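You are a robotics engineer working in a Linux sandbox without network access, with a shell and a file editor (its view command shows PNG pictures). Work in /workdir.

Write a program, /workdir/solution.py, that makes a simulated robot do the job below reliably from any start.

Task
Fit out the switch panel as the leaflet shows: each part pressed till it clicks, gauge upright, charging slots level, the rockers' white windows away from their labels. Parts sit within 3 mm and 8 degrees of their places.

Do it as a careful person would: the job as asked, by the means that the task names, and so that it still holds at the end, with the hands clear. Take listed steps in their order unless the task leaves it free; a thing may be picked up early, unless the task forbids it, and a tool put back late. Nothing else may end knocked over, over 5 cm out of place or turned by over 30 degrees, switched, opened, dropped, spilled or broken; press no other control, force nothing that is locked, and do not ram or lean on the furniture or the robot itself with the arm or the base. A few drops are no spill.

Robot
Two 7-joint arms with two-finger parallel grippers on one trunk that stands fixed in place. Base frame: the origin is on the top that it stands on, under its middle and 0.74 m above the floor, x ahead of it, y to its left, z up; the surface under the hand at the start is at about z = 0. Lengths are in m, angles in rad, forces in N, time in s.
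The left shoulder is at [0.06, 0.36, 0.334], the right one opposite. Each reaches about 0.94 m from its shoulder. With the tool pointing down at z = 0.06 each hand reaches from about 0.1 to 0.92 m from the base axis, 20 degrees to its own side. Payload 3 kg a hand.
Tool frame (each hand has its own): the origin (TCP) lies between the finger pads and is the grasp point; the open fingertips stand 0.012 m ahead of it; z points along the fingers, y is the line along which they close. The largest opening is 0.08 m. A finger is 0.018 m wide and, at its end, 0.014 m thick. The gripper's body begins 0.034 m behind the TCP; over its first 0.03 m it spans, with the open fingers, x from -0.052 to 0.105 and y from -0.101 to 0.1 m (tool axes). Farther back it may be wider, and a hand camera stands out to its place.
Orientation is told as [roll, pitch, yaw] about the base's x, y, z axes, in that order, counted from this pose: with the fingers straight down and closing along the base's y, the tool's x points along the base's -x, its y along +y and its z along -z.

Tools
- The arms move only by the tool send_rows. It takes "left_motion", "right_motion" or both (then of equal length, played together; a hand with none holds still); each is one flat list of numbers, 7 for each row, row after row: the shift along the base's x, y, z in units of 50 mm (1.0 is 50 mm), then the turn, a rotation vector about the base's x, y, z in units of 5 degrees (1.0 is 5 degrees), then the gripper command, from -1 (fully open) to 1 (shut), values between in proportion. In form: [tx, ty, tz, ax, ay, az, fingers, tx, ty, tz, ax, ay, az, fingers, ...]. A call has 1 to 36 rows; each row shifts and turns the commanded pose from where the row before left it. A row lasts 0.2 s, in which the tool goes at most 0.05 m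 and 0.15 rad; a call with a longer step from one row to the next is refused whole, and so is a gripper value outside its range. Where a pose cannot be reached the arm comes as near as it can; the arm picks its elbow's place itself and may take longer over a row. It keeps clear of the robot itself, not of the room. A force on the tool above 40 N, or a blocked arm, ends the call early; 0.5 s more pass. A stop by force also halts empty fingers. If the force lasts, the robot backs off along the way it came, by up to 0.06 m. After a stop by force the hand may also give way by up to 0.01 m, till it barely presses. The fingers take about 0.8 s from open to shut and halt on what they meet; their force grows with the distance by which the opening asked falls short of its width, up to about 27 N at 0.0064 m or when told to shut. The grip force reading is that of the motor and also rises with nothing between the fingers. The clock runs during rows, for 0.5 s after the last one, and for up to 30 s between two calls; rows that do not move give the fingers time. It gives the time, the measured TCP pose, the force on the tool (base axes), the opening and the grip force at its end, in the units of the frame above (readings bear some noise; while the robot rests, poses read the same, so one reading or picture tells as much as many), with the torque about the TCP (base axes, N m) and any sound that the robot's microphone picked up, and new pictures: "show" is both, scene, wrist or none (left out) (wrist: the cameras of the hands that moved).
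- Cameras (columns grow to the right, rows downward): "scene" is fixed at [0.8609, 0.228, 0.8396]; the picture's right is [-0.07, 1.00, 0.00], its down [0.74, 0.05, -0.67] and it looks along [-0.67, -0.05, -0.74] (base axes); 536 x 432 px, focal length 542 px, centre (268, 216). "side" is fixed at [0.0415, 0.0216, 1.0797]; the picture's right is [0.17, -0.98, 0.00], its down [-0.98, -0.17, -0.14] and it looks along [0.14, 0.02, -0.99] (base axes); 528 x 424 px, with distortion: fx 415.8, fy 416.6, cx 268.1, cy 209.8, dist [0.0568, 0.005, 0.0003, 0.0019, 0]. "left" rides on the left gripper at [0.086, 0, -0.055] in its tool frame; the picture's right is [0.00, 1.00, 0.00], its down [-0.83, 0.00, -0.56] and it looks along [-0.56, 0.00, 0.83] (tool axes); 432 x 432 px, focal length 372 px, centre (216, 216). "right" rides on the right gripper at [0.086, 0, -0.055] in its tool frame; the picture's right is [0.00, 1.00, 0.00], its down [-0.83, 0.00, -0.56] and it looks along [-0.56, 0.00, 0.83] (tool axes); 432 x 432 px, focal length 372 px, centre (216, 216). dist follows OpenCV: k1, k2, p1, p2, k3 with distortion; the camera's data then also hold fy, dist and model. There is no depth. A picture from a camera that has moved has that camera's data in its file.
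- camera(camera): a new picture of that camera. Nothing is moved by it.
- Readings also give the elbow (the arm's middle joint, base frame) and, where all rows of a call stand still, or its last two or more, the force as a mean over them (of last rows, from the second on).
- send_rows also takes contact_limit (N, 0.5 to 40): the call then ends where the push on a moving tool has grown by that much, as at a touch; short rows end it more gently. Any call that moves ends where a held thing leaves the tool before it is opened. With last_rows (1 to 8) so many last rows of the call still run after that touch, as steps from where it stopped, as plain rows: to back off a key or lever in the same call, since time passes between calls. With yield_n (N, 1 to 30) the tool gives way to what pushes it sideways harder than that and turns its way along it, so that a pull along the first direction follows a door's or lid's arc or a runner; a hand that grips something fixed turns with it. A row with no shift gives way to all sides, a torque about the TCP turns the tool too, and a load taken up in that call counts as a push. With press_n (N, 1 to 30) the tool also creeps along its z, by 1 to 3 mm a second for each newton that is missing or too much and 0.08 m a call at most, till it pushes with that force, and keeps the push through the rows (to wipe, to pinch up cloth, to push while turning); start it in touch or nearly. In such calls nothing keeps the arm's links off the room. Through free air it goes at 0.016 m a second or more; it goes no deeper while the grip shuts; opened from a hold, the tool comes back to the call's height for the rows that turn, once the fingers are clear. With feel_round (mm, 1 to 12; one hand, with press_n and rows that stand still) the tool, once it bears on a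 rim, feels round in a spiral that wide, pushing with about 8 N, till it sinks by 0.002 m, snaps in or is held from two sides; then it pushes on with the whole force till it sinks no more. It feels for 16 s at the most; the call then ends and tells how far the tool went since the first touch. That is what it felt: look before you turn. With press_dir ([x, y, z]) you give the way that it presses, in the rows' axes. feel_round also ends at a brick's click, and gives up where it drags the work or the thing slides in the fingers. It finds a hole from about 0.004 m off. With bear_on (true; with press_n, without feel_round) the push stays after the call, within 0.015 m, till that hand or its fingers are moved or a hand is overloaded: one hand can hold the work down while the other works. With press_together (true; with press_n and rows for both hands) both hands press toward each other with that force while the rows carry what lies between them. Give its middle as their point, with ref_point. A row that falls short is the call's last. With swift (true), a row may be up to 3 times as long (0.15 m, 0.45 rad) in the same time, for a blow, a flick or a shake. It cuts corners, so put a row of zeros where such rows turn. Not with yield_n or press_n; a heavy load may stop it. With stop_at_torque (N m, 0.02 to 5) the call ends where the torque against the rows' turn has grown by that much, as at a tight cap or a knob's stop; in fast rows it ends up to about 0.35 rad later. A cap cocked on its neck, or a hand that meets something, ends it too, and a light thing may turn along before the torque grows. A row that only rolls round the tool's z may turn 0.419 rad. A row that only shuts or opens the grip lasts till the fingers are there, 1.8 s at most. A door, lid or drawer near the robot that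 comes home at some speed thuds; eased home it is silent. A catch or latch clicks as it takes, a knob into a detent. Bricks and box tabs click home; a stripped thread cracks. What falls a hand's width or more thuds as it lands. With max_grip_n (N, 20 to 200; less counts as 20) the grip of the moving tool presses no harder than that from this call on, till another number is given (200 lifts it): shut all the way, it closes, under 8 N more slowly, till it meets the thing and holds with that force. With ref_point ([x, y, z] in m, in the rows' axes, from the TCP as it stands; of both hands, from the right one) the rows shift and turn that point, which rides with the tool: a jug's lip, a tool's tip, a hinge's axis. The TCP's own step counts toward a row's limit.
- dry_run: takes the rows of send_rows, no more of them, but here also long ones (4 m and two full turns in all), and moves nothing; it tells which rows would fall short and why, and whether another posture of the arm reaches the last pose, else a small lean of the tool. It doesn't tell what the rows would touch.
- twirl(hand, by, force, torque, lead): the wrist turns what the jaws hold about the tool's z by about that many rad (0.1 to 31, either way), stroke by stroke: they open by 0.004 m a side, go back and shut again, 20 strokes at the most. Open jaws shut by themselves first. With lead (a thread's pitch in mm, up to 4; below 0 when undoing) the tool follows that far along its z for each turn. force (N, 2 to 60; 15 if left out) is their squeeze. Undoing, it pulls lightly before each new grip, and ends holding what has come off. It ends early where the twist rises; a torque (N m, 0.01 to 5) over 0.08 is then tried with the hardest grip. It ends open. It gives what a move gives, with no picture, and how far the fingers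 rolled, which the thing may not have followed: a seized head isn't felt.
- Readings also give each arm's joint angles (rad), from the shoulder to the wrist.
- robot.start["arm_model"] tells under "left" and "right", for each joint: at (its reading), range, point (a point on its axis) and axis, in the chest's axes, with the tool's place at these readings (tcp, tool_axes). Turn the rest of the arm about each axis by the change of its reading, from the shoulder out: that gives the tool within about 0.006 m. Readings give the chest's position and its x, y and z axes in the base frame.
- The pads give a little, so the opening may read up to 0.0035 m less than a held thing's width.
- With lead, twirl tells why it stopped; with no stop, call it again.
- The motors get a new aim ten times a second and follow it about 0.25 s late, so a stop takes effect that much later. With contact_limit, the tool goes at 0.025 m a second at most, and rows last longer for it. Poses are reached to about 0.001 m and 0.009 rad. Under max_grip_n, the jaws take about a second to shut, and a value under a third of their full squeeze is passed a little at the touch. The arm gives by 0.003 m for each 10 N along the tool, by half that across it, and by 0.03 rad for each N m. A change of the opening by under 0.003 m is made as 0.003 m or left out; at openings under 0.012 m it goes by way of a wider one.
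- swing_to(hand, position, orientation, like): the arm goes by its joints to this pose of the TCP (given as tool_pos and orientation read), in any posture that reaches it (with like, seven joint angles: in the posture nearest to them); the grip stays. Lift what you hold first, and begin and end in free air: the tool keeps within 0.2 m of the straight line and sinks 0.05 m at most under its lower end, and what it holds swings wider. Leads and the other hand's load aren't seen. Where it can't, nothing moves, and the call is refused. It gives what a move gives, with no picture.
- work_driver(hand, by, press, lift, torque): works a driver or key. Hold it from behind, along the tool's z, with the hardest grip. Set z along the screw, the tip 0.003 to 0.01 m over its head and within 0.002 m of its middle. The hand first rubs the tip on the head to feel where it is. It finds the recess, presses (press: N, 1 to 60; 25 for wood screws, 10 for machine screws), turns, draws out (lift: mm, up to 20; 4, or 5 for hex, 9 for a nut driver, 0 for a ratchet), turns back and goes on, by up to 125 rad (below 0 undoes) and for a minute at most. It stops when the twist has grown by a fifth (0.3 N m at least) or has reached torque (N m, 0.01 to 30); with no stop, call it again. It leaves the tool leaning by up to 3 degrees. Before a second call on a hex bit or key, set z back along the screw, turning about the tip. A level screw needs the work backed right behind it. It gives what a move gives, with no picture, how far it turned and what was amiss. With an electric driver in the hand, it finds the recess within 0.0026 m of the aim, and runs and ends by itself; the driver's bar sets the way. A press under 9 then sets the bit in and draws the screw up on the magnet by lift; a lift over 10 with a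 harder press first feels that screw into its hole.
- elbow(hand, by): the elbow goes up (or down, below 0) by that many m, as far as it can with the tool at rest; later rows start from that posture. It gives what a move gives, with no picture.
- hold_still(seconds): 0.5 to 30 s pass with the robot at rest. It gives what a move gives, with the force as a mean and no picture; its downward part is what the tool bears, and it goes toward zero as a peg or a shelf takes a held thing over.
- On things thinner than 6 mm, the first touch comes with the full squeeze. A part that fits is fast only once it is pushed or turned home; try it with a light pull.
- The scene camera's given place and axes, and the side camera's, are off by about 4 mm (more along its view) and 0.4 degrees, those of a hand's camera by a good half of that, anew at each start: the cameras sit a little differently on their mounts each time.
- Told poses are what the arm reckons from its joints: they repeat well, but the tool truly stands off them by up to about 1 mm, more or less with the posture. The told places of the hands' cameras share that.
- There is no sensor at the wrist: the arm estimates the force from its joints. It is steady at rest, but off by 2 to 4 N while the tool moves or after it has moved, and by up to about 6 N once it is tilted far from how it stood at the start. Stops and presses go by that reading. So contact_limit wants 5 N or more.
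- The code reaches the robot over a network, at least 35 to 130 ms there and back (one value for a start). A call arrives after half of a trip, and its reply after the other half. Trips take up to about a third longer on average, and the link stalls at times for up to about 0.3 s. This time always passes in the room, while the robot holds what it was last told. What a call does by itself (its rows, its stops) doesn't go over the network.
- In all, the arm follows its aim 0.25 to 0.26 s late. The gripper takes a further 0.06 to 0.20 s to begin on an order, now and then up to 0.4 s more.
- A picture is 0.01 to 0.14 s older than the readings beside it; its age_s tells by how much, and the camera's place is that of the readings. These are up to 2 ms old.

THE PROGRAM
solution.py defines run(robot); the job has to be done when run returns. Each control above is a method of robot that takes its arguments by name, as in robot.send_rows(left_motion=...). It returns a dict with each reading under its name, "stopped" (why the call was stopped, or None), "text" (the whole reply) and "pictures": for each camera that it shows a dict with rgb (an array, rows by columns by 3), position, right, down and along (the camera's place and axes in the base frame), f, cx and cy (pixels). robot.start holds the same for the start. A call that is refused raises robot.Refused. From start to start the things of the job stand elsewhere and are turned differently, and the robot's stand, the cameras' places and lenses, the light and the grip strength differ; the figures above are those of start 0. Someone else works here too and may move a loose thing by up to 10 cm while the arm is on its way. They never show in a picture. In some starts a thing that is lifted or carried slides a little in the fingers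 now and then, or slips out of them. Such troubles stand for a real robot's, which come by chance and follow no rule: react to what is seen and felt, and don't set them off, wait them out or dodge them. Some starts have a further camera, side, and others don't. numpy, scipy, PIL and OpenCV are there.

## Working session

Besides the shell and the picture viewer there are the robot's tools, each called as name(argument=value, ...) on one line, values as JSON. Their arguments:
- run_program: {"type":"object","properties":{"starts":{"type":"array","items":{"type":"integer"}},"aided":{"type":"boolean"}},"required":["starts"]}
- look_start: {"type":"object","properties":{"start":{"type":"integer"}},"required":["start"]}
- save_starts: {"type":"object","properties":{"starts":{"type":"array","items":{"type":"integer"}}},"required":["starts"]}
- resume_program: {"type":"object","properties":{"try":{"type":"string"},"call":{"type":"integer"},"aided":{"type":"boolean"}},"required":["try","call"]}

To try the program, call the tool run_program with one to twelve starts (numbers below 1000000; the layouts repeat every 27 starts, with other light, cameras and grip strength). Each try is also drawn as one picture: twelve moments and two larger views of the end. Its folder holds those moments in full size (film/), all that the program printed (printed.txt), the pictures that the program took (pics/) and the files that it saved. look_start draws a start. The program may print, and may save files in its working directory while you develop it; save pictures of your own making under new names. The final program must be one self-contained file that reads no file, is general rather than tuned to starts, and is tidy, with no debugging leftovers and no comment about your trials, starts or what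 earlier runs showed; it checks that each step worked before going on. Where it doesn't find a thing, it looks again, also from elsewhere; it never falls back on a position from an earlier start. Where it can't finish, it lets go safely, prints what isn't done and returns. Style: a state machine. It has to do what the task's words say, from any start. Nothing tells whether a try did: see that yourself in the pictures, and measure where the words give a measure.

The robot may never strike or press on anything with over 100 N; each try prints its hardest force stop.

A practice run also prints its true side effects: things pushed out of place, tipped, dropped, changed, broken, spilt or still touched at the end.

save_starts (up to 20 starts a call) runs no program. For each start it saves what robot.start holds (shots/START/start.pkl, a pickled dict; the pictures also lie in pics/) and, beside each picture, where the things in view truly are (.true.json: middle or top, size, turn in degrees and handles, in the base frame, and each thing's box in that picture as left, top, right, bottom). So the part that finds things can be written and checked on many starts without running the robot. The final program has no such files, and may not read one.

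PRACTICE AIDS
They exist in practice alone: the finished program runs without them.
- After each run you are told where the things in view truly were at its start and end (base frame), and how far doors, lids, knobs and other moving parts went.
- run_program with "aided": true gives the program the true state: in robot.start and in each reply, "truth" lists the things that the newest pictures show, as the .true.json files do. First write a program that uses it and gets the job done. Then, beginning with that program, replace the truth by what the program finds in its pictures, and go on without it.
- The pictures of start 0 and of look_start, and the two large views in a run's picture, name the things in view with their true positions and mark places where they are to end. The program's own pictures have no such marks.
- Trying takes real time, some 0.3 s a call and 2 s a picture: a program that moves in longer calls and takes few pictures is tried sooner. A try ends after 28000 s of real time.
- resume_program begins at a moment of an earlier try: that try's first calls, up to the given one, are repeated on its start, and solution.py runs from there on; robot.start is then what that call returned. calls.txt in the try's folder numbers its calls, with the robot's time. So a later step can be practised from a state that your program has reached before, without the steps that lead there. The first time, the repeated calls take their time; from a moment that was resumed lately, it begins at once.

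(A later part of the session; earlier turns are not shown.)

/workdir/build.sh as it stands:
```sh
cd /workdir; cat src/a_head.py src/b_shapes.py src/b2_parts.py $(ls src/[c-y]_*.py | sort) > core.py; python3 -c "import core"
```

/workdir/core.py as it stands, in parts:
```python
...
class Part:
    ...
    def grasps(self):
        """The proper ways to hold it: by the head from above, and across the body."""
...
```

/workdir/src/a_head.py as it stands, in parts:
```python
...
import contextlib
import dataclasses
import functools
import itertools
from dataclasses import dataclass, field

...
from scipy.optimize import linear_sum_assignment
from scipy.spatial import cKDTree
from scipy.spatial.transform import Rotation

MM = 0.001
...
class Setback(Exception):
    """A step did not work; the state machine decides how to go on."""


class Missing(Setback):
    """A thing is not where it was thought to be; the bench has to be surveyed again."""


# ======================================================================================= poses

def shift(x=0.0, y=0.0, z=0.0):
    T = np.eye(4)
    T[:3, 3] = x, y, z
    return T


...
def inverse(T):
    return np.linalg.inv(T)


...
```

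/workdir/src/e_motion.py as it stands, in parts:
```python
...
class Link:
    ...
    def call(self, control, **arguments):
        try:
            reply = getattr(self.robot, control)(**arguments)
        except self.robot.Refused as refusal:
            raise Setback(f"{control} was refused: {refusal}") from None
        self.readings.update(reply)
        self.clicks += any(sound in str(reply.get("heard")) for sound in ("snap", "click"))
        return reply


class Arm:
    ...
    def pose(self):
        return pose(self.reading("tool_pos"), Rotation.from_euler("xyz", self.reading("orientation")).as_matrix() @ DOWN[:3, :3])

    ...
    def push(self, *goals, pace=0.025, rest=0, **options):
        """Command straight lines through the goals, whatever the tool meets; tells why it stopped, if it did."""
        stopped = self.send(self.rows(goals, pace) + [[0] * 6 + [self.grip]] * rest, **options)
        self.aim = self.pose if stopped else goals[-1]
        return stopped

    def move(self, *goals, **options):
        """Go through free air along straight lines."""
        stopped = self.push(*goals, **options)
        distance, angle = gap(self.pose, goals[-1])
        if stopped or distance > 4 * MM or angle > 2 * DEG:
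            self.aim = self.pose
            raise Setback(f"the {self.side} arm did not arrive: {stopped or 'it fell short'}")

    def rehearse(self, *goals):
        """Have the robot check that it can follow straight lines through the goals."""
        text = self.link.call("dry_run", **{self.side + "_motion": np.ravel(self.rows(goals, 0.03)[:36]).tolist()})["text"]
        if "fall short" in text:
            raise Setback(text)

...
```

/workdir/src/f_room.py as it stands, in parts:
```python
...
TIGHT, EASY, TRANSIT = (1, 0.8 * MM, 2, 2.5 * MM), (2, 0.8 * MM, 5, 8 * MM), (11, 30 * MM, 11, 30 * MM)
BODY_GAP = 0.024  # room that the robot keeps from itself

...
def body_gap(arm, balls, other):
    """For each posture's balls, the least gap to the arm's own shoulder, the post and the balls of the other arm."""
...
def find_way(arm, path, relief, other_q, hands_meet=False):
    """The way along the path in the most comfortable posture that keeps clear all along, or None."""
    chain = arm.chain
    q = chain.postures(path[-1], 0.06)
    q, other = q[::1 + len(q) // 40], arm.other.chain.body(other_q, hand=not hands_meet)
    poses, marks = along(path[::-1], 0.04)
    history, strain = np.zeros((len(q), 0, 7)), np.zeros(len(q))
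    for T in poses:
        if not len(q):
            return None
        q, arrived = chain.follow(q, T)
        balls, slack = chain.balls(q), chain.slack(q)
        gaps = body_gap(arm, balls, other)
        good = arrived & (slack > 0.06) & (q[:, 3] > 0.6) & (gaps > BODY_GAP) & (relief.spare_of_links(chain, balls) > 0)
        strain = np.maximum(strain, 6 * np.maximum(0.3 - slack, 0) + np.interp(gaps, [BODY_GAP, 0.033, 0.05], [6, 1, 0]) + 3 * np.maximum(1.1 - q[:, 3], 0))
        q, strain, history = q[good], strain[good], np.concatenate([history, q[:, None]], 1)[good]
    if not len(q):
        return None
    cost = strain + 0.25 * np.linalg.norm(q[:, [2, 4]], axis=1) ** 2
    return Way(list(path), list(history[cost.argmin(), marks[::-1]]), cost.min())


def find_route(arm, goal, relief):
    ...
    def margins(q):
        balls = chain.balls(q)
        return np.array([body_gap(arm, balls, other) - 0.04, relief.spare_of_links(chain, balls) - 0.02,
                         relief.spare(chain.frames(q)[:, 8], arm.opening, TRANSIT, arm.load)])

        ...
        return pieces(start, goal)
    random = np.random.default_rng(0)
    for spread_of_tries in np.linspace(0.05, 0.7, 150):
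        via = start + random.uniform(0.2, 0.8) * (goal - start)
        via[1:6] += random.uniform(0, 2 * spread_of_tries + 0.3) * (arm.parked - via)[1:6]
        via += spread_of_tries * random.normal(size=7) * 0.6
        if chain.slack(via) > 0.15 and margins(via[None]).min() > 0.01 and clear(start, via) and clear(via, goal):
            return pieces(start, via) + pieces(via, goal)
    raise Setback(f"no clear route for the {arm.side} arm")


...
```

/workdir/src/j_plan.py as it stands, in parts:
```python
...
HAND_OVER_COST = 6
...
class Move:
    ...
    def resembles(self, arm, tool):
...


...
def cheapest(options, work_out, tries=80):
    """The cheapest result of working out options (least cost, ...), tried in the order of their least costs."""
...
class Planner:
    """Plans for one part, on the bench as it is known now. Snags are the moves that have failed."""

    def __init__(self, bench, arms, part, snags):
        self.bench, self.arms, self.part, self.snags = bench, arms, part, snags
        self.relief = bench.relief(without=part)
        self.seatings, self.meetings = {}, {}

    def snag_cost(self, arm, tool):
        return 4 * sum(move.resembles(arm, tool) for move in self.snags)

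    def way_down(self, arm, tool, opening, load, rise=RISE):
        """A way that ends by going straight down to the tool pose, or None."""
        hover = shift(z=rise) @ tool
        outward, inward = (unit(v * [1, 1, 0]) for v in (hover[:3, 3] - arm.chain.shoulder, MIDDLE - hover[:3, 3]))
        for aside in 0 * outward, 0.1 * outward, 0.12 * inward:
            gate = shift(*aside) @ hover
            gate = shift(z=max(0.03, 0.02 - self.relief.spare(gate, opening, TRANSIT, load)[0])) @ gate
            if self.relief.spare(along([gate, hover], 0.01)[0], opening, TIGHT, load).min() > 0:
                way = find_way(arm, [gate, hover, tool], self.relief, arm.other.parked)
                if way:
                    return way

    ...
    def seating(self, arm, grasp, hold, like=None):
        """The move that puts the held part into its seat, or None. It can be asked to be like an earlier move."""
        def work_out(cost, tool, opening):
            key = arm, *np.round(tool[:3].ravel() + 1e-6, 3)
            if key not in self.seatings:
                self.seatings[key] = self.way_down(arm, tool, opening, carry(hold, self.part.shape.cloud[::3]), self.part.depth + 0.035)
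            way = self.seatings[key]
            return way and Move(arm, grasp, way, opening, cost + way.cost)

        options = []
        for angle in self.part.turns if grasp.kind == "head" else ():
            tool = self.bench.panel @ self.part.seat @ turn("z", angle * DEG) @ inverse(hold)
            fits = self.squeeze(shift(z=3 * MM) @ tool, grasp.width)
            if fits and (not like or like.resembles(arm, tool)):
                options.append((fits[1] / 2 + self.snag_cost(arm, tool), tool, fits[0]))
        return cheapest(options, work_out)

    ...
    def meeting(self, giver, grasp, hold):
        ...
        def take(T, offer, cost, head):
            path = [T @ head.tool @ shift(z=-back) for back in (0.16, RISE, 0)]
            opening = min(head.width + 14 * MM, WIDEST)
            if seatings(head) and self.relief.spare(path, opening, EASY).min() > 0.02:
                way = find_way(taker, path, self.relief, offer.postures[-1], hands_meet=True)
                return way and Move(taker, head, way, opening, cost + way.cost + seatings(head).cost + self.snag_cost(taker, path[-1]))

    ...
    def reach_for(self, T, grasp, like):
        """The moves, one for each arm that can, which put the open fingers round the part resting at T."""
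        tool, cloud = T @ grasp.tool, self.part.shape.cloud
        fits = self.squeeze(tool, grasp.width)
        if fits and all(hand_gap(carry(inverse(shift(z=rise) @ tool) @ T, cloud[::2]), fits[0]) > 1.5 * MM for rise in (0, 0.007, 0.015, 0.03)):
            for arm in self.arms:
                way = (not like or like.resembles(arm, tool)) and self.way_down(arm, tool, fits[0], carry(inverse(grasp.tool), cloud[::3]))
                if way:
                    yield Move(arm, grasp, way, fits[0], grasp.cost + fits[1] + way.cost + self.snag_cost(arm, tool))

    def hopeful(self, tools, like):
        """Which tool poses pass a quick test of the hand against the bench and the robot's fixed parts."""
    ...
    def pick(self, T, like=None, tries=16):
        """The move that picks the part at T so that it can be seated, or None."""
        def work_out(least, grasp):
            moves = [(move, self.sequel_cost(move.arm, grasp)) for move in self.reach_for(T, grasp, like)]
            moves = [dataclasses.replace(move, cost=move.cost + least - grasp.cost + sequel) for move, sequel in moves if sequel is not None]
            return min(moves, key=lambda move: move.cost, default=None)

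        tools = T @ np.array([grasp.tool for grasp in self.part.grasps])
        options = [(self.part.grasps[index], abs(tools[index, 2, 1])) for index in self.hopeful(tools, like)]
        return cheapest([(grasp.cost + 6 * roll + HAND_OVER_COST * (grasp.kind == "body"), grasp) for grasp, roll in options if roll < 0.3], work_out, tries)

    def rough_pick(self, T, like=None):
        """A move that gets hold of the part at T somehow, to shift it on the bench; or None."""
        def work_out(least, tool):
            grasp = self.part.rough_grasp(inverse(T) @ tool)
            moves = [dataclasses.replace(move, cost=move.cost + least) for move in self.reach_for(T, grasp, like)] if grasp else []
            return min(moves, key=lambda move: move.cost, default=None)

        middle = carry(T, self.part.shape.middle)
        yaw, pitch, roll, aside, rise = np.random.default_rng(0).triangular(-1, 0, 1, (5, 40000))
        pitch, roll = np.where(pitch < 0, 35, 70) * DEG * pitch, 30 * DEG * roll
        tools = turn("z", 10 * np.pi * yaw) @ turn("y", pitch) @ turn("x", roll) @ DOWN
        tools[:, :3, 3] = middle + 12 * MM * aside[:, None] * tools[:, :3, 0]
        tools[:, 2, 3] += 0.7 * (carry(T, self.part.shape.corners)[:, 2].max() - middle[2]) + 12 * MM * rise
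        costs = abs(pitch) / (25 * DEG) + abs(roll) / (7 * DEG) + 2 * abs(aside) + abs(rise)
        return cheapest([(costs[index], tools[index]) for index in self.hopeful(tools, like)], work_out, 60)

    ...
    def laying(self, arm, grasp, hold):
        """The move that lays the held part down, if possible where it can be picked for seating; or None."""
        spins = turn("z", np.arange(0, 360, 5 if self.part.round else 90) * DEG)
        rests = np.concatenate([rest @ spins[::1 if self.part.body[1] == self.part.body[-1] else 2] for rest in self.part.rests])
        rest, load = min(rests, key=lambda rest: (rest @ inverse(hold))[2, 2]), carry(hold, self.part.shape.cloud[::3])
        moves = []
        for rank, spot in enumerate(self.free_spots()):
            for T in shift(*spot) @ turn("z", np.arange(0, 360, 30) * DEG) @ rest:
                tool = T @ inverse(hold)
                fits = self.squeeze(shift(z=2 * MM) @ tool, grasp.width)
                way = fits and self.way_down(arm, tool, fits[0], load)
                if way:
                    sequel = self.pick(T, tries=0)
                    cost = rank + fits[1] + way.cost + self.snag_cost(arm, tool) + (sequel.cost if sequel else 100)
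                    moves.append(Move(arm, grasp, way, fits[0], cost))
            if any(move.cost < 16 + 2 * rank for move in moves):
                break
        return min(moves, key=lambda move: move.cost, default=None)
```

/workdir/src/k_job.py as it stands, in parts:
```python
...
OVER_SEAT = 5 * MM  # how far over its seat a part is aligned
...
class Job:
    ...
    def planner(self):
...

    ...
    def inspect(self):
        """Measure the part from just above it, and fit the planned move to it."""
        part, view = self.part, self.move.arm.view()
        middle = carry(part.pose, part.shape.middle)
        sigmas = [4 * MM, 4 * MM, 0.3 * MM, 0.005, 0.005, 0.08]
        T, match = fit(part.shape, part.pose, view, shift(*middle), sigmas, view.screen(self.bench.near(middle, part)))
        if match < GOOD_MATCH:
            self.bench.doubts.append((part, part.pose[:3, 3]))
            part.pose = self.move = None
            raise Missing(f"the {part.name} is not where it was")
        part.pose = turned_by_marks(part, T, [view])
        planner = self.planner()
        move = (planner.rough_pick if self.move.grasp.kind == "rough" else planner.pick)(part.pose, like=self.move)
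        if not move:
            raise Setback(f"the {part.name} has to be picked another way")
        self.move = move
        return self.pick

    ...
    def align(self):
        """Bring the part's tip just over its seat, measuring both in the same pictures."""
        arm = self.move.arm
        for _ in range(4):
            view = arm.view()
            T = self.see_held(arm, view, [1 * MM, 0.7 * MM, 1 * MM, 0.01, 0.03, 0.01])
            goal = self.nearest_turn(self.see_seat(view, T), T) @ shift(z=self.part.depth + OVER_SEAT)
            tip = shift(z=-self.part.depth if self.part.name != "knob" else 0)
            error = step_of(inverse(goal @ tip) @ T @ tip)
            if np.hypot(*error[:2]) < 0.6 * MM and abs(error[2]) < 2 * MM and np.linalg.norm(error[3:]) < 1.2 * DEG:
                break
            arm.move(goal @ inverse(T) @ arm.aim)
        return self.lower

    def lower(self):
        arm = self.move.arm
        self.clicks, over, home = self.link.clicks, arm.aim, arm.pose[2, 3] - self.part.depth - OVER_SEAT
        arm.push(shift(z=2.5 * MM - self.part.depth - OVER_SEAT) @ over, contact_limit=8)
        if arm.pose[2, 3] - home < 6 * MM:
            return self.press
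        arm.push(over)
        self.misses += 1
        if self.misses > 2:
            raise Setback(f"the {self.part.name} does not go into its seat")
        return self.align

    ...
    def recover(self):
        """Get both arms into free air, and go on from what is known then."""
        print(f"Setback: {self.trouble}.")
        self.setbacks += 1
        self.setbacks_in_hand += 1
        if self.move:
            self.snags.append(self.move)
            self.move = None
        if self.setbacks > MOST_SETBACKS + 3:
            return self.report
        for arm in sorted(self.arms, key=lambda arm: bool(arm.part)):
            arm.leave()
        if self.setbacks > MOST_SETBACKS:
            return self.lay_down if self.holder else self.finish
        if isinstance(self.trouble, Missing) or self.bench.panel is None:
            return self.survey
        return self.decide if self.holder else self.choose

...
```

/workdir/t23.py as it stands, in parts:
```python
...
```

```bash
cd /workdir && sleep 420; cat v/plan_a.txt v/plan_b.txt
```

```text
27 gau lR 1>3 8s | cha lH 1 0s | pow lB 13 7s | dim lB 16 3s | kno rH 4 1s | red rR 1>16 4s | gre lR 1>10 2s | blu rR 2>12 3s | yel lR 4>100 5s
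28 gau lH 5 1s | cha lH 8 1s | pow rR 7>10 3s | dim lR 0>15 2s | kno lH 1 1s | red rB 10 5s | gre lR 1>11 4s | blu rB 9 6s | yel rR 4>17 3s
29 gau NONE 1s | cha rH 3 1s | pow rR 2>11 6s | dim lR 1>14 2s | kno lR 12>NOLAY 1s | red rB 18 1s | gre lB 14 3s | blu rR 2>11 3s | yel rB 20 1s
30 gau rR 7>NOLAY 14s | cha lH 8 1s | pow rR 2>11 8s | dim rB 18 1s | kno rH 6 3s | red rR 6>23 4s | gre lR 1>18 3s | blu rB 19 3s | yel rR 4>17 2s
31 gau rH 1 1s | cha rH 2 1s | pow lB 13 3s | dim lB 19 1s | kno lH 4 0s | red lB 11 3s | gre rB 16 1s | blu rR 3>14 4s | yel rR 4>25 3s
32 gau lH 2 1s | cha lH 1 1s | pow lB 15 2s | dim rR 4>14 2s | kno lH 4 0s | red rR 1>13 2s | gre rR 2>11 4s | blu lR 1>11 2s | yel rR 1>16 3s
33 gau lH 1 1s | cha rH 1 1s | pow lR 4>11 5s | dim lR 6>14 2s | kno lH 1 1s | red rB 13 1s | gre rB 14 1s | blu lR 1>12 3s | yel rR 2>17 4s
34 gau lR 9>5 5s | cha rH 1 0s | pow lB 13 5s | dim rR 1>14 2s | kno lH 1 0s | red rB 13 3s | gre rR 1>11 2s | blu rR 2>17 5s | yel lB 17 1s
35 gau lH 1 1s | cha lH 2 1s | pow lB 8 12s | dim rR 11>14 2s | kno rH 4 1s | red lR 14>12 2s | gre lB 15 2s | blu lB 11 5s | yel rR 2>17 3s
36 gau lH 2 1s | cha rH 3 1s | pow lR 8>11 5s | dim lB 17 1s | kno lH 4 0s | red rR 2>15 3s | gre rR 4>11 2s | blu rB 16 2s | yel rR 2>18 3s
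37 gau lR 11>1 2s | cha lH 2 0s | pow lB 14 3s | dim rB 18 0s | kno rH 3 1s | red rB 16 1s | gre lR 1>11 2s | blu lR 1>11 2s | yel rR 2>17 2s
38 gau lH 1 0s | cha lH 1 0s | pow lB 12 7s | dim lR 0>16 2s | kno lH 2 1s | red lR 7>13 1s | gre rB 16 1s | blu lR 4>11 2s | yel rR 1>17 3s
39 gau lH 7 1s | cha rH 2 1s | pow lB 11 7s | dim lR 1>16 2s | kno lH 5 1s | red lB 16 1s | gre rB 10 4s | blu rR 1>11 2s | yel rB 20 1s
40 gau lH 1 1s | cha lH 2 1s | pow lB 12 7s | dim lR 4>17 3s | kno lR 7>10 2s | red lR 4>17 3s | gre rB 10 6s | blu rB 15 1s | yel rR 1>17 3s
41 gau lH 1 1s | cha lH 1 0s | pow lB 15 2s | dim NONE 0s | kno lH 1 0s | red rB 17 1s | gre rR 2>16 4s | blu rR 0>11 3s | yel rR 0>16 3s
42 gau lH 4 1s | cha lH 1 1s | pow rB 15 5s | dim lR 10>15 2s | kno lH 2 2s | red rR 5>13 2s | gre rB 10 2s | blu lB 12 2s | yel rB 12 1s
43 gau rH 1 1s | cha lH 1 0s | pow lR 7>12 6s | dim lR 11>15 3s | kno lH 1 1s | red rR 1>13 2s | gre rR 4>11 2s | blu rB 10 4s | yel lB 13 1s
44 gau lH 7 1s | cha rH 1 0s | pow lB 11 5s | dim lB 15 1s | kno lR 5>4 1s | red lB 19 1s | gre rR 9>14 3s | blu rR 5>11 4s | yel lR 10>19 6s
45 gau lH 4 3s | cha rH 4 0s | pow lR 5>14 7s | dim rB 17 1s | kno NONE 1s | red rR 2>19 6s | gre rB 9 4s | blu rR 4>12 3s | yel rR 2>21 4s
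46 gau lH 3 1s | cha rH 2 1s | pow lB 13 5s | dim lR 1>14 4s | kno lH 7 0s | red lR 4>13 2s | gre rR 5>11 3s | blu rR 1>12 2s | yel rR 1>21 4s
47 gau lH 2 1s | cha lH 1 1s | pow lR 4>11 3s | dim lB 19 1s | kno lH 1 0s | red rR 1>13 3s | gre rR 1>11 2s | blu rB 10 3s | yel rB 13 3s
48 gau lH 4 1s | cha lH 1 1s | pow rR 2>10 5s | dim lR 5>15 4s | kno lH 4 0s | red rR 1>12 2s | gre rB 14 3s | blu rB 19 1s | yel rR 0>100 8s
49 gau lH 1 1s | cha lH 1 1s | pow rR 4>10 6s | dim lR 4>14 3s | kno rH 3 3s | red lR 4>13 2s | gre rB 15 1s | blu rB 11 4s | yel rB 20 1s
50 gau lH 3 1s | cha rH 1 0s | pow lR 4>13 4s | dim lB 13 2s | kno rR 6>2 1s | red lR 4>15 2s | gre rR 1>11 2s | blu lR 6>14 2s | yel rR 4>17 3s
51 gau lH 2 1s | cha lH 1 0s | pow rR 9>11 6s | dim lR 1>15 2s | kno lH 1 2s | red lB 17 1s | gre rR 1>12 3s | blu rR 2>13 2s | yel rR 0>17 3s
53 gau NONE 5s | cha rH 4 2s | pow lB 12 8s | dim rR 1>18 3s | kno rH 5 0s | red lR 1>100 6s | gre lB 13 2s | blu lR 2>14 4s | yel lB 13 1s
```

```bash
cd /workdir && cut -c1-200 runs/015_start28/trace.txt | grep -v "fit " | head -60; cat t30.py
```

```text
0 t=0/0 raise_hands [gauge]
2 t=2/1 survey [gauge]
51 t=77/85 choose [gauge]
51 t=77/85 approach [gauge] left head 5.5
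   !! swing_to was refused: it found no way there; nothing moved
55 t=103/100 recover [gauge]
55 t=103/100 choose [gauge]
55 t=103/100 approach [gauge] left head 8.2
   !! swing_to was refused: it found no way there; nothing moved
57 t=105/101 recover [gauge]
57 t=105/101 choose [gauge]
57 t=105/102 approach [gauge] left head 8.5
   !! swing_to was refused: it found no way there; nothing moved
59 t=107/103 recover [gauge]
59 t=107/103 choose [gauge]
59 t=107/103 approach [gauge] left head 9.5
   !! swing_to was refused: it found no way there; nothing moved
61 t=108/104 recover [gauge]
61 t=108/104 choose [gauge]
from t23 import *
# close crops round hard parts, two nearest views + relief
ims=[]
for a in sys.argv[1:]:
    s,n=a.split(':'); s=int(s); b,A=world(s); V,truth=survey(s); p=next(p for p in b.parts if p.name.startswith(n)); m=carry(p.pose,p.shape.middle)
    for v in views_of(m-[0,0,0.02],V,b.panel,2):
        u=v.project(m); ims.append(cv2.resize(cv2.getRectSubPix(bgr(v),(260,260),tuple(map(float,u))),(400,400))); cv2.circle(ims[-1],(200,200),30,(0,0,255),1)
    r=b.relief().heights; im=cv2.applyColorMap((np.minimum(cv2.dilate(r,np.ones((2,2))),0.15)/0.15*255).astype(np.uint8),cv2.COLORMAP_TURBO)
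    for k,t in truth.items():
        if 'size' in t and t['centre'][2]+t['size'][2]/2>0.045 and k not in NAMES.values():
            c=carry(shift(*t['centre'])@turn('z',t['yaw']*DEG),np.array([[1,1,0],[1,-1,0],[-1,-1,0],[-1,1,0]])*np.array(t['size'])/2)
            cv2.polylines(im,[np.column_stack(cells(c)[::-1]).astype(np.int32)],True,(255,255,255),1)
            if np.linalg.norm(np.array(t['centre'][:2])-m[:2])<0.25: print(s,k,t['centre'],t['size'],t['yaw'])
    for c in (0.06,0.36),(0.06,-0.36),(0,0): cv2.circle(im,tuple(map(int,cells(np.array(c))[::-1])),25 if c[1] else 15,(255,255,255),1)
    i,j=cells(m); ims.append(cv2.resize(im[i-66:i+67,j-66:j+67][::-1,::-1],(400,400),interpolation=cv2.INTER_NEAREST)); cv2.putText(ims[-1],a,(5,20),0,0.7,(255,255,255),2)
    while len(ims)%3: ims.append(np.zeros_like(ims[0]))
grid(ims,3,'v/a.png')
```

```bash
cd /workdir && python3 - <<'EOF'
import re
def sub(f,a,b,n=1):
    s=open(f).read(); assert s.count(a)>=1,(f,a); open(f,'w').write(s.replace(a,b) if n==0 else s.replace(a,b,n))
sub('src/a_head.py','''    """A step did not work; the state machine decides how to go on."""

''','''    """A step did not work; the state machine decides how to go on."""
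    burden = 1.0  # how much of the patience for a part it uses up
    aversion = 4.0  # what later plans pay for trying the same move again


class Refusal(Setback):
    """A move cannot be made as it was planned, and was not begun."""
    burden, aversion = 0.25, 15.0

''')
sub('src/a_head.py','import dataclasses\n','')
sub('src/a_head.py','from dataclasses import dataclass, field','from dataclasses import dataclass, replace')
sub('src/a_head.py','from scipy.spatial import cKDTree\n','')
sub('src/j_plan.py','dataclasses.replace','replace',0)
sub('src/e_motion.py','raise Setback(f"{control} was refused','raise Refusal(f"{control} was refused')
sub('src/e_motion.py','raise Setback(text)','raise Refusal(f"the {self.side} arm cannot follow the planned way")')
sub('src/f_room.py','raise Setback(f"no clear route','raise Refusal(f"no clear route')
sub('src/f_room.py','BODY_GAP = 0.024  # room that the robot keeps from itself','BODY_GAP, SWING_GAP = 0.024, 0.048  # room that the robot keeps from itself on straight lines and in swings')
sub('src/f_room.py','''    for T in poses:
        if not len(q):''','''    for T, least_gap in zip(poses, [BODY_GAP] * (len(poses) - 1) + [SWING_GAP]):
        if not len(q):''')
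sub('src/f_room.py','(gaps > BODY_GAP) &','(gaps > least_gap) &')
sub('src/f_room.py','body_gap(arm, balls, other) - 0.04,','body_gap(arm, balls, other) - SWING_GAP,')
sub('src/j_plan.py','''    def snag_cost(self, arm, tool):
        return 4 * sum(move.resembles(arm, tool) for move in self.snags)
''','''    def snag_cost(self, tools):
        """What tool poses cost for resembling those at which something went wrong."""
        nearness = [aversion * np.exp(-(((tools - T) * [2, 2, 2, 30]) ** 2).sum((-1, -2))) for T, aversion in self.snags]
        return sum(nearness, np.zeros(tools.shape[:-2]))
''')
sub('src/j_plan.py','Snags are the moves that have failed.','Snags are the tool poses of failed moves, with their aversions.')
sub('src/j_plan.py','for aside in 0 * outward, 0.1 * outward, 0.12 * inward:','for aside in 0 * outward, 0.1 * outward, 0.12 * inward, 0.1 * outward + 0.12 * inward:')
sub('src/j_plan.py','options.append((fits[1] / 2 + self.snag_cost(arm, tool), tool','options.append((fits[1] / 2 + self.snag_cost(tool), tool')
sub('src/j_plan.py','self.snag_cost(taker, path[-1])','self.snag_cost(path[-1])')
sub('src/j_plan.py','grasp.cost + fits[1] + way.cost + self.snag_cost(arm, tool))','grasp.cost + fits[1] + way.cost)')
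sub('src/j_plan.py','''        options = [(self.part.grasps[index], abs(tools[index, 2, 1])) for index in self.hopeful(tools, like)]
        return cheapest([(grasp.cost + 6 * roll + HAND_OVER_COST * (grasp.kind == "body"), grasp) for grasp, roll in options if roll < 0.3], work_out, tries)
''','''        rolls = abs(tools[:, 2, 1])
        costs = [grasp.cost + HAND_OVER_COST * (grasp.kind == "body") for grasp in self.part.grasps] + 6 * rolls + self.snag_cost(tools)
        return cheapest([(costs[index], self.part.grasps[index]) for index in self.hopeful(tools, like) if rolls[index] < 0.3], work_out, tries)
''')
sub('src/j_plan.py','+ 2 * abs(aside) + abs(rise)','+ 2 * abs(aside) + abs(rise) + self.snag_cost(tools)')
sub('src/j_plan.py','self.snag_cost(arm, tool) + (sequel','self.snag_cost(tool) + (sequel')
sub('src/k_job.py','''        self.setbacks += 1
        self.setbacks_in_hand += 1
        if self.move:
            self.snags.append(self.move)''','''        self.setbacks += self.trouble.burden
        self.setbacks_in_hand += self.trouble.burden
        if self.move:
            self.snags.append((self.move.tool, self.trouble.aversion))''')
sub('src/k_job.py','''        move = (planner.rough_pick if self.move.grasp.kind == "rough" else planner.pick)(part.pose, like=self.move)
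        if not move:
            raise Setback(f"the {part.name} has to be picked another way")
        self.move = move
''','''        self.move = (planner.rough_pick if self.move.grasp.kind == "rough" else planner.pick)(part.pose, like=self.move)
        if not self.move:
            raise Refusal(f"the {part.name} has to be picked another way")
''')
sub('src/k_job.py','''            arm.move(goal @ inverse(T) @ arm.aim)
''','''            goal = goal @ inverse(T) @ arm.aim
            arm.move(shift(z=8 * MM) @ goal, shift(z=4 * MM) @ goal, goal)
''')
sub('src/k_job.py','''        arm.push(shift(z=2.5 * MM - self.part.depth - OVER_SEAT) @ over, contact_limit=8)
        if arm.pose[2, 3] - home < 6 * MM:
            return self.press
        arm.push(over)
''','''        for _ in range(4):
            height = arm.pose[2, 3]
            arm.push(shift(z=2.5 * MM - self.part.depth - OVER_SEAT) @ over, contact_limit=8)
            if arm.pose[2, 3] - home < 6 * MM:
                return self.press
            if height - arm.pose[2, 3] < 2 * MM:
                break
        arm.push(over)
''')
EOF
sh build.sh; cat > solution.py <<'EOF'
import sys
sys.path.insert(0,'/workdir')
import devrun
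def run(robot):
    devrun.run(robot,stop=lambda job,name: job.setbacks>4)
EOF
cat devlog.py
```

```text
"""development only: records every call and reply"""
import pickle,time
class Rec:
    def __init__(s,robot):
        s._r=robot; s.start=robot.start; s.Refused=robot.Refused; s._f=open('log.pkl','wb'); pickle.dump(('start',None,robot.start),s._f); s._f.flush(); s.n=0; s.tag=None
    def __getattr__(s,name):
        def call(**k):
            s.n+=1
            try: o=getattr(s._r,name)(**k)
            except s.Refused as e:
                pickle.dump((name,k,{'refused':str(e),'tag':s.tag}),s._f); s._f.flush(); raise
            o['tag']=s.tag
            pickle.dump((name,k,o),s._f); s._f.flush(); return o
        return call
def load(d):
    out=[]
    with open(d+'/log.pkl','rb') as f:
        while True:
            try: out.append(pickle.load(f))
            except EOFError: return out
```

run_program(starts=[28,31,33,38,42,47], aided=true)

```text
start 28: the program ran to its end; ended at 981 s after 657 calls; force stops 0; side effects: none; picture: runs/016_start28/film.png
truly, at the start (base frame, m): switch panel middle [0.264, -0.104, 0.026], turned -20.0 degrees; battery gauge middle [0.296, -0.349, 0.02], turned 100.0 degrees; charging outlet middle [0.199, -0.274, 0.021], turned -29.0 degrees; power outlet middle [0.437, -0.41, 0.015], turned -57.0 degrees; dimmer unit middle [0.33, -0.258, 0.016], turned 111.0 degrees; dimmer knob middle [0.399, -0.305, 0.01], turned 2.0 degrees; yellow rocker switch middle [0.308, 0.221, 0.012], turned 137.0 degrees; blue rocker switch middle [0.196, 0.145, 0.012], turned -2.0 degrees; green rocker switch middle [0.47, 0.188, 0.012], turned 33.0 degrees; red rocker switch middle [0.354, 0.066, 0.012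], turned 152.0 degrees; heat gun plug middle [0.792, -0.02, 0.245], turned 90.0 degrees; leaflet middle [0.57, -0.082, 0.133], turned -84.0 degrees; heat gun cord middle [0.815, 0.204, 0.165]; rack back board middle [0.39, -0.545, 0.049], turned -90.0 degrees; back board holder middle [0.39, -0.545, 0.012], turned -90.0 degrees; rack upright middle [0.267, -0.428, 0.058], turned -90.0 degrees
truly, at the end (base frame, m): switch panel middle [0.265, -0.105, 0.026], turned -21.0 degrees; battery gauge middle [0.198, -0.04, 0.043], turned -22.0 degrees; charging outlet middle [0.264, -0.066, 0.042], turned -21.0 degrees; power outlet middle [0.316, -0.086, 0.042], turned 144.0 degrees; dimmer unit middle [0.368, -0.106, 0.051], turned 159.0 degrees; dimmer knob middle [0.368, -0.106, 0.07], turned -15.0 degrees; yellow rocker switch middle [0.177, -0.101, 0.046], turned -21.0 degrees; blue rocker switch middle [0.229, -0.121, 0.046], turned -21.0 degrees; green rocker switch middle [0.281, -0.141, 0.046], turned -21.0 degrees; red rocker switch middle [0.334, -0.161, 0.046], turned -22.0 degrees
truly, parts that move: crimper pump lever turns from 0 (shut) to 40 (open) degrees: -0 at the start, -0 to -0 on the way, -0 at the end; crimper release valve turns from 0 (shut) to 90 (open) degrees: 0 at the start, 0 to 0 on the way, 0 at the end
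gauge: clicked, 1.6 mm and 0.5 degrees from its place
charging outlet: clicked, 2.3 mm and 0.2 degrees from its place
power outlet: clicked, 0.9 mm and 0.3 degrees from its place
dimmer: clicked, 2.2 mm and 0.4 degrees from its place
knob: clicked, 0.2 mm and 0.0 degrees from its place
Setback: swing_to was refused: it found no way there; nothing moved.
Setback: swing_to was refused: it found no way there; nothing moved.
Setback: swing_to was refused: it found no way there; nothing moved.
Setback: swing_to was refused: it found no way there; nothing moved.
Setback: swing_to was refused: it found no way there; nothing moved.
Setback: swing_to was refused: it found no way there; nothing moved.
red rocker: clicked, 0.3 mm and 2.3 degrees from its place
Setback: swing_to was refused: it found no way there; nothing moved.
green rocker: clicked, 0.7 mm and 0.6 degrees from its place
Setback: the blue rocker slipped out of the left hand.
Setback: the blue rocker is not in sight.
blue rocker: clicked, 0.9 mm and 0.4 degrees from its place
yellow rocker: clicked, 0.4 mm and 1.6 degrees from its place
All parts are fitted and have clicked.

start 31: the program ran to its end; ended at 712 s after 457 calls; force stops 2, the hardest at 40 N; side effects: sp dimmer is still touched; picture: runs/016_start31/film.png
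truly, at the start (base frame, m): switch panel middle [0.279, 0.173, 0.026], turned -88.0 degrees; battery gauge middle [0.428, 0.181, 0.02], turned 93.0 degrees; charging outlet middle [0.181, -0.026, 0.021], turned -15.0 degrees; power outlet middle [0.266, -0.03, 0.015], turned -180.0 degrees; dimmer unit middle [0.448, 0.069, 0.016], turned 158.0 degrees; dimmer knob middle [0.335, -0.124, 0.01], turned -138.0 degrees; yellow rocker switch middle [0.418, 0.275, 0.012], turned 45.0 degrees; blue rocker switch middle [0.088, 0.196, 0.012], turned 59.0 degrees; green rocker switch middle [0.088, 0.125, 0.012], turned 12.0 degrees; red rocker switch middle [0.351, 0.374, 0.012], turned 63.0 degrees; leaflet middle [0.599, 0.185, 0.133], turned -90.0 degrees; red hose tail middle [0.381, 0.64, 0.031], turned -90.0 degrees; strainer bowl middle [0.3, 0.555, 0.028], turned -90.0 degrees; yellow hose tail middle [0.327, 0.64, 0.031], turned -90.0 degrees; hose tail holder middle [0.3, 0.64, 0.01], turned -90.0 degrees; strainer screen middle [0.22, 0.555, 0.026], turned -90.0 degrees
truly, at the end (base frame, m): switch panel middle [0.281, 0.174, 0.026], turned -88.0 degrees; battery gauge middle [0.314, 0.261, 0.043], turned -88.0 degrees; charging outlet middle [0.316, 0.19, 0.042], turned 91.0 degrees; power outlet middle [0.318, 0.135, 0.042], turned 93.0 degrees; dimmer unit middle [0.275, 0.113, 0.295], turned 30.0 degrees; dimmer knob middle [0.335, -0.124, 0.01], turned -138.0 degrees; yellow rocker switch middle [0.418, 0.275, 0.012], turned 45.0 degrees; blue rocker switch middle [0.088, 0.196, 0.012], turned 59.0 degrees; green rocker switch middle [0.088, 0.125, 0.012], turned 12.0 degrees; red rocker switch middle [0.351, 0.374, 0.012], turned 63.0 degrees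; rack upright middle [0.267, -0.178, 0.058], turned -90.0 degrees; leaflet middle [0.599, 0.185, 0.133], turned -90.0 degrees; rack upright middle [0.267, -0.23, 0.058], turned -90.0 degrees
truly, parts that move: label printer cover turns from 0 (shut) to 110 (open) degrees: -0 at the start, -0 to -0 on the way, -0 at the end; multimeter dial turns from 0 (shut) to 120 (open) degrees: 0 at the start, 0 to 0 on the way, 0 at the end
gauge: clicked, 1.6 mm and 0.2 degrees from its place
Setback: the charging outlet slipped out of the right hand.
Setback: the charging outlet is not in sight.
charging outlet: no click, 0.9 mm and 0.5 degrees from its place
charging outlet: clicked, 1.5 mm and 0.5 degrees from its place
power outlet: no click, 1.0 mm and 1.7 degrees from its place
power outlet: clicked, 1.1 mm and 0.7 degrees from its place
Setback: the dimmer has to be picked another way.
Setback: the dimmer has to be handed over another way.
Setback: the dimmer slipped out of the left hand.
Setback: the dimmer is not in sight.
Setback: swing_to was refused: it found no way there; nothing moved.
Setback: swing_to was refused: it found no way there; nothing moved.
Setback: swing_to was refused: it found no way there; nothing moved.
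Setback: swing_to was refused: it found no way there; nothing moved.

start 33: the program ran to its end; ended at 735 s after 495 calls; force stops 0; side effects: sp rocker blue is still touched; picture: runs/016_start33/film.png
truly, at the start (base frame, m): switch panel middle [0.27, -0.015, 0.026], turned -90.0 degrees; battery gauge middle [0.272, -0.255, 0.02], turned 107.0 degrees; charging outlet middle [0.142, 0.069, 0.021], turned -22.0 degrees; power outlet middle [0.428, -0.054, 0.015], turned 26.0 degrees; dimmer unit middle [0.197, -0.281, 0.016], turned -67.0 degrees; dimmer knob middle [0.396, -0.266, 0.01], turned -89.0 degrees; yellow rocker switch middle [0.21, 0.252, 0.012], turned 166.0 degrees; blue rocker switch middle [0.374, -0.198, 0.012], turned -147.0 degrees; green rocker switch middle [0.203, 0.182, 0.012], turned -88.0 degrees; red rocker switch middle [0.386, 0.014, 0.012], turned -10.0 degrees; red hose tail middle [0.381, 0.44, 0.031], turned -90.0 degrees; leaflet middle [0.593, 0.027, 0.133], turned -89.0 degrees; yellow hose tail middle [0.327, 0.44, 0.031], turned -90.0 degrees; strainer bowl middle [0.3, 0.355, 0.028], turned -90.0 degrees; leaflet middle [0.599, 0.7, 0.133], turned -90.0 degrees; hose tail holder middle [0.3, 0.44, 0.01], turned -90.0 degrees
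truly, at the end (base frame, m): switch panel middle [0.27, -0.016, 0.026], turned -90.0 degrees; battery gauge middle [0.306, 0.07, 0.043], turned -90.0 degrees; charging outlet middle [0.306, -0.001, 0.042], turned -89.0 degrees; power outlet middle [0.306, -0.056, 0.042], turned 100.0 degrees; dimmer unit middle [0.305, -0.112, 0.051], turned 90.0 degrees; dimmer knob middle [0.305, -0.112, 0.07], turned 175.0 degrees; yellow rocker switch middle [0.21, 0.252, 0.012], turned 166.0 degrees; blue rocker switch middle [0.279, -0.106, 0.292], turned 60.0 degrees; green rocker switch middle [0.242, -0.044, 0.046], turned -90.0 degrees; red rocker switch middle [0.241, -0.1, 0.046], turned -90.0 degrees; rack upright middle [0.267, -0.378, 0.058], turned -90.0 degrees; rack upright middle [0.267, -0.43, 0.058], turned -90.0 degrees; leaflet middle [0.593, 0.027, 0.133], turned -89.0 degrees; upright holder middle [0.26, -0.43, 0.012], turned -90.0 degrees; rack upright middle [0.267, -0.482, 0.058], turned -90.0 degrees
gauge: clicked, 0.9 mm and 0.5 degrees from its place
charging outlet: clicked, 0.8 mm and 3.4 degrees from its place
power outlet: clicked, 1.0 mm and 0.9 degrees from its place
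Setback: the right arm did not arrive: stopped in row 2 (right hand): the force on the tool changed by as much as was asked; the commanded pose now lies on the row's line, as far along as the tool got.
dimmer: clicked, 0.6 mm and 0.2 degrees from its place
knob: clicked, 0.4 mm and 0.0 degrees from its place
Setback: no clear route for the left arm.
red rocker: clicked, 2.3 mm and 1.5 degrees from its place
green rocker: clicked, 0.9 mm and 1.1 degrees from its place
Setback: swing_to was refused: it found no way there; nothing moved.
Setback: swing_to was refused: it found no way there; nothing moved.
Setback: swing_to was refused: it found no way there; nothing moved.
Setback: swing_to was refused: it found no way there; nothing moved.
Setback: swing_to was refused: it found no way there; nothing moved.
Setback: swing_to was refused: it found no way there; nothing moved.
Setback: swing_to was refused: it found no way there; nothing moved.
Setback: swing_to was refused: it found no way there; nothing moved.
Setback: swing_to was refused: it found no way there; nothing moved.
Setback: swing_to was refused: it found no way there; nothing moved.
Setback: swing_to was refused: it found no way there; nothing moved.
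Setback: swing_to was refused: it found no way there; nothing moved.
Setback: swing_to was refused: it found no way there; nothing moved.
Setback: swing_to was refused: it found no way there; nothing moved.
Setback: swing_to was refused: it found no way there; nothing moved.
Setback: swing_to was refused: it found no way there; nothing moved.
Setback: swing_to was refused: it found no way there; nothing moved.

start 38: the program ran to its end; ended at 590 s after 353 calls; force stops 0; side effects: none; picture: runs/016_start38/film.png
truly, at the start (base frame, m): switch panel middle [0.213, 0.045, 0.026], turned 177.0 degrees; battery gauge middle [0.233, -0.136, 0.02], turned 2.0 degrees; charging outlet middle [0.27, -0.208, 0.021], turned -66.0 degrees; power outlet middle [0.364, -0.192, 0.015], turned -79.0 degrees; dimmer unit middle [0.35, -0.12, 0.016], turned 31.0 degrees; dimmer knob middle [0.099, -0.079, 0.01], turned -44.0 degrees; yellow rocker switch middle [0.309, 0.224, 0.012], turned -135.0 degrees; blue rocker switch middle [0.396, -0.007, 0.012], turned -149.0 degrees; green rocker switch middle [0.177, 0.221, 0.012], turned -83.0 degrees; red rocker switch middle [0.254, 0.339, 0.012], turned 85.0 degrees; heat gun switch middle [0.817, -0.074, 0.219], turned to -24.0 degrees (shut -24.0, open 24.0); bench rag middle [0.85, -0.207, 0.162], its own corners [[0.95, -0.238, 0.161], [0.95, -0.237, 0.163], [0.753, -0.236, 0.163], [0.751, -0.236, 0.161]], 66% lying open; heat gun middle [0.842, -0.007, 0.193], turned 82.0 degrees; leaflet middle [0.549, 0.035, 0.133], turned -90.0 degrees; multimeter middle [0.88, 0.24, 0.177], turned 90.0 degrees; red hose tail middle [0.331, 0.49, 0.031], turned -90.0 degrees
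truly, at the end (base frame, m): switch panel middle [0.214, 0.044, 0.026], turned 176.0 degrees; battery gauge middle [0.297, 0.002, 0.043], turned 176.0 degrees; charging outlet middle [0.226, 0.007, 0.042], turned 175.0 degrees; power outlet middle [0.399, -0.098, 0.021], turned 8.0 degrees; dimmer unit middle [0.35, -0.12, 0.016], turned 31.0 degrees; dimmer knob middle [0.099, -0.079, 0.01], turned -44.0 degrees; yellow rocker switch middle [0.309, 0.224, 0.012], turned -135.0 degrees; blue rocker switch middle [0.396, -0.007, 0.012], turned -149.0 degrees; green rocker switch middle [0.177, 0.221, 0.012], turned -83.0 degrees; red rocker switch middle [0.254, 0.339, 0.012], turned 85.0 degrees
truly, parts that move: heat gun switch turns from -24 (shut) to 24 (open) degrees: -24 at the start, -24 to -24 on the way, -24 at the end; crimper release valve turns from 0 (shut) to 90 (open) degrees: 0 at the start, 0 to 0 on the way, 0 at the end
Setback: the gauge slipped out of the left hand.
Setback: the gauge is not in sight.
gauge: no click, 1.1 mm and 0.2 degrees from its place
gauge: clicked, 1.4 mm and 0.1 degrees from its place
charging outlet: clicked, 1.1 mm and 0.5 degrees from its place
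Setback: the power outlet slipped out of the right hand.
Setback: the power outlet is not in sight.
Setback: there is no room to pick the power outlet.
Setback: there is no room to pick the power outlet.
Setback: there is no room to pick the power outlet.

start 42: the program ran to its end; ended at 909 s after 628 calls; force stops 0; side effects: none; picture: runs/016_start42/film.png
truly, at the start (base frame, m): switch panel middle [0.204, -0.018, 0.026], turned 177.0 degrees; battery gauge middle [0.147, -0.232, 0.02], turned -4.0 degrees; charging outlet middle [0.324, -0.16, 0.021], turned -15.0 degrees; power outlet middle [0.41, -0.22, 0.015], turned 64.0 degrees; dimmer unit middle [0.239, -0.308, 0.016], turned -78.0 degrees; dimmer knob middle [0.433, -0.097, 0.01], turned -170.0 degrees; yellow rocker switch middle [0.267, 0.163, 0.012], turned 157.0 degrees; blue rocker switch middle [0.11, 0.198, 0.012], turned -75.0 degrees; green rocker switch middle [0.117, 0.121, 0.012], turned 68.0 degrees; red rocker switch middle [0.313, 0.277, 0.012], turned 97.0 degrees; leaflet middle [0.591, -0.003, 0.133], turned -89.0 degrees; rack back board middle [0.39, -0.495, 0.049], turned -90.0 degrees; back board holder middle [0.39, -0.495, 0.012], turned -90.0 degrees; rack upright middle [0.267, -0.378, 0.058], turned -90.0 degrees; rack upright middle [0.267, -0.43, 0.058], turned -90.0 degrees; rack upright middle [0.267, -0.482, 0.058], turned -90.0 degrees
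truly, at the end (base frame, m): switch panel middle [0.204, -0.019, 0.026], turned 177.0 degrees; battery gauge middle [0.289, -0.059, 0.043], turned 177.0 degrees; charging outlet middle [0.218, -0.056, 0.042], turned 178.0 degrees; power outlet middle [0.163, -0.053, 0.042], turned -168.0 degrees; dimmer unit middle [0.107, -0.05, 0.051], turned 177.0 degrees; dimmer knob middle [0.107, -0.05, 0.07], turned 126.0 degrees; yellow rocker switch middle [0.29, 0.005, 0.046], turned 177.0 degrees; blue rocker switch middle [0.234, 0.008, 0.046], turned 177.0 degrees; green rocker switch middle [0.178, 0.01, 0.046], turned 177.0 degrees; red rocker switch middle [0.122, 0.013, 0.046], turned 177.0 degrees
truly, parts that move: heat gun switch turns from -24 (shut) to 24 (open) degrees: -24 at the start, -24 to -24 on the way, -24 at the end; multimeter dial turns from 0 (shut) to 120 (open) degrees: -0 at the start, -0 to -0 on the way, -0 at the end
gauge: clicked, 0.8 mm and 1.3 degrees from its place
charging outlet: clicked, 1.3 mm and 1.6 degrees from its place
Setback: swing_to was refused: it found no way there; nothing moved.
Setback: swing_to was refused: it found no way there; nothing moved.
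Setback: swing_to was refused: it found no way there; nothing moved.
Setback: swing_to was refused: it found no way there; nothing moved.
Setback: swing_to was refused: it found no way there; nothing moved.
Setback: swing_to was refused: it found no way there; nothing moved.
Setback: swing_to was refused: it found no way there; nothing moved.
Setback: swing_to was refused: it found no way there; nothing moved.
Setback: swing_to was refused: it found no way there; nothing moved.
Setback: swing_to was refused: it found no way there; nothing moved.
Setback: swing_to was refused: it found no way there; nothing moved.
Setback: swing_to was refused: it found no way there; nothing moved.
power outlet: clicked, 1.1 mm and 1.6 degrees from its place
Setback: the left arm did not arrive: it fell short.
dimmer: clicked, 1.0 mm and 0.5 degrees from its place
knob: clicked, 0.4 mm and 1.4 degrees from its place
Setback: the red rocker cannot be seated as it is held.
red rocker: clicked, 1.2 mm and 0.3 degrees from its place
green rocker: clicked, 1.3 mm and 0.5 degrees from its place
blue rocker: clicked, 1.0 mm and 0.8 degrees from its place
Setback: swing_to was refused: it found no way there; nothing moved.
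Setback: swing_to was refused: it found no way there; nothing moved.
Setback: swing_to was refused: it found no way there; nothing moved.
Setback: swing_to was refused: it found no way there; nothing moved.
Setback: swing_to was refused: it found no way there; nothing moved.
Setback: swing_to was refused: it found no way there; nothing moved.
Setback: swing_to was refused: it found no way there; nothing moved.
Setback: swing_to was refused: it found no way there; nothing moved.
Setback: swing_to was refused: it found no way there; nothing moved.
Setback: swing_to was refused: it found no way there; nothing moved.
Setback: swing_to was refused: it found no way there; nothing moved.
Setback: swing_to was refused: it found no way there; nothing moved.
Setback: the right fingers found 25 mm, not the yellow rocker.
yellow rocker: clicked, 0.6 mm and 3.1 degrees from its place
All parts are fitted and have clicked.

start 47: the program ran to its end; ended at 836 s after 572 calls; force stops 0; side effects: none; picture: runs/016_start47/film.png
truly, at the start (base frame, m): switch panel middle [0.349, -0.092, 0.026], turned -1.0 degrees; battery gauge middle [0.126, -0.055, 0.02], turned 136.0 degrees; charging outlet middle [0.355, -0.309, 0.021], turned -44.0 degrees; power outlet middle [0.239, -0.214, 0.015], turned 96.0 degrees; dimmer unit middle [0.403, 0.077, 0.016], turned -95.0 degrees; dimmer knob middle [0.44, -0.312, 0.01], turned -91.0 degrees; yellow rocker switch middle [0.302, 0.134, 0.012], turned -66.0 degrees; blue rocker switch middle [0.292, 0.064, 0.012], turned 91.0 degrees; green rocker switch middle [0.462, 0.271, 0.012], turned -126.0 degrees; red rocker switch middle [0.123, 0.086, 0.012], turned -145.0 degrees; leaflet middle [0.599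, -0.015, 0.133], turned -90.0 degrees; rack upright middle [0.267, -0.378, 0.058], turned -90.0 degrees; rack upright middle [0.267, -0.43, 0.058], turned -90.0 degrees; rack back board middle [0.39, -0.495, 0.049], turned -90.0 degrees; label printer middle [0.93, 0.453, 0.18], turned 90.0 degrees; multimeter middle [0.93, 0.19, 0.177], turned 90.0 degrees
truly, at the end (base frame, m): switch panel middle [0.345, -0.091, 0.026], turned -1.0 degrees; battery gauge middle [0.26, -0.054, 0.043], turned -1.0 degrees; charging outlet middle [0.331, -0.055, 0.042], turned -2.0 degrees; power outlet middle [0.386, -0.056, 0.042], turned 133.0 degrees; dimmer unit middle [0.442, -0.057, 0.051], turned -1.0 degrees; dimmer knob middle [0.442, -0.057, 0.07], turned -102.0 degrees; yellow rocker switch middle [0.261, -0.118, 0.046], turned 0.0 degrees; blue rocker switch middle [0.317, -0.119, 0.046], turned -1.0 degrees; green rocker switch middle [0.373, -0.12, 0.046], turned -1.0 degrees; red rocker switch middle [0.429, -0.121, 0.046], turned -1.0 degrees
truly, parts that move: heat gun switch turns from -24 (shut) to 24 (open) degrees: -24 at the start, -24 to -24 on the way, -24 at the end; crimper release valve turns from 0 (shut) to 90 (open) degrees: 0 at the start, 0 to 0 on the way, 0 at the end
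gauge: clicked, 1.5 mm and 0.1 degrees from its place
charging outlet: clicked, 1.6 mm and 1.5 degrees from its place
power outlet: clicked, 0.6 mm and 1.3 degrees from its place
Setback: the dimmer cannot be seated as it is held.
dimmer: clicked, 2.2 mm and 0.7 degrees from its place
knob: clicked, 0.5 mm and 0.4 degrees from its place
red rocker: clicked, 1.5 mm and 0.3 degrees from its place
Setback: the left arm did not arrive: it fell short.
green rocker: clicked, 1.7 mm and 1.6 degrees from its place
blue rocker: clicked, 0.5 mm and 1.4 degrees from its place
yellow rocker: clicked, 0.4 mm and 3.4 degrees from its place
All parts are fitted and have clicked.
```

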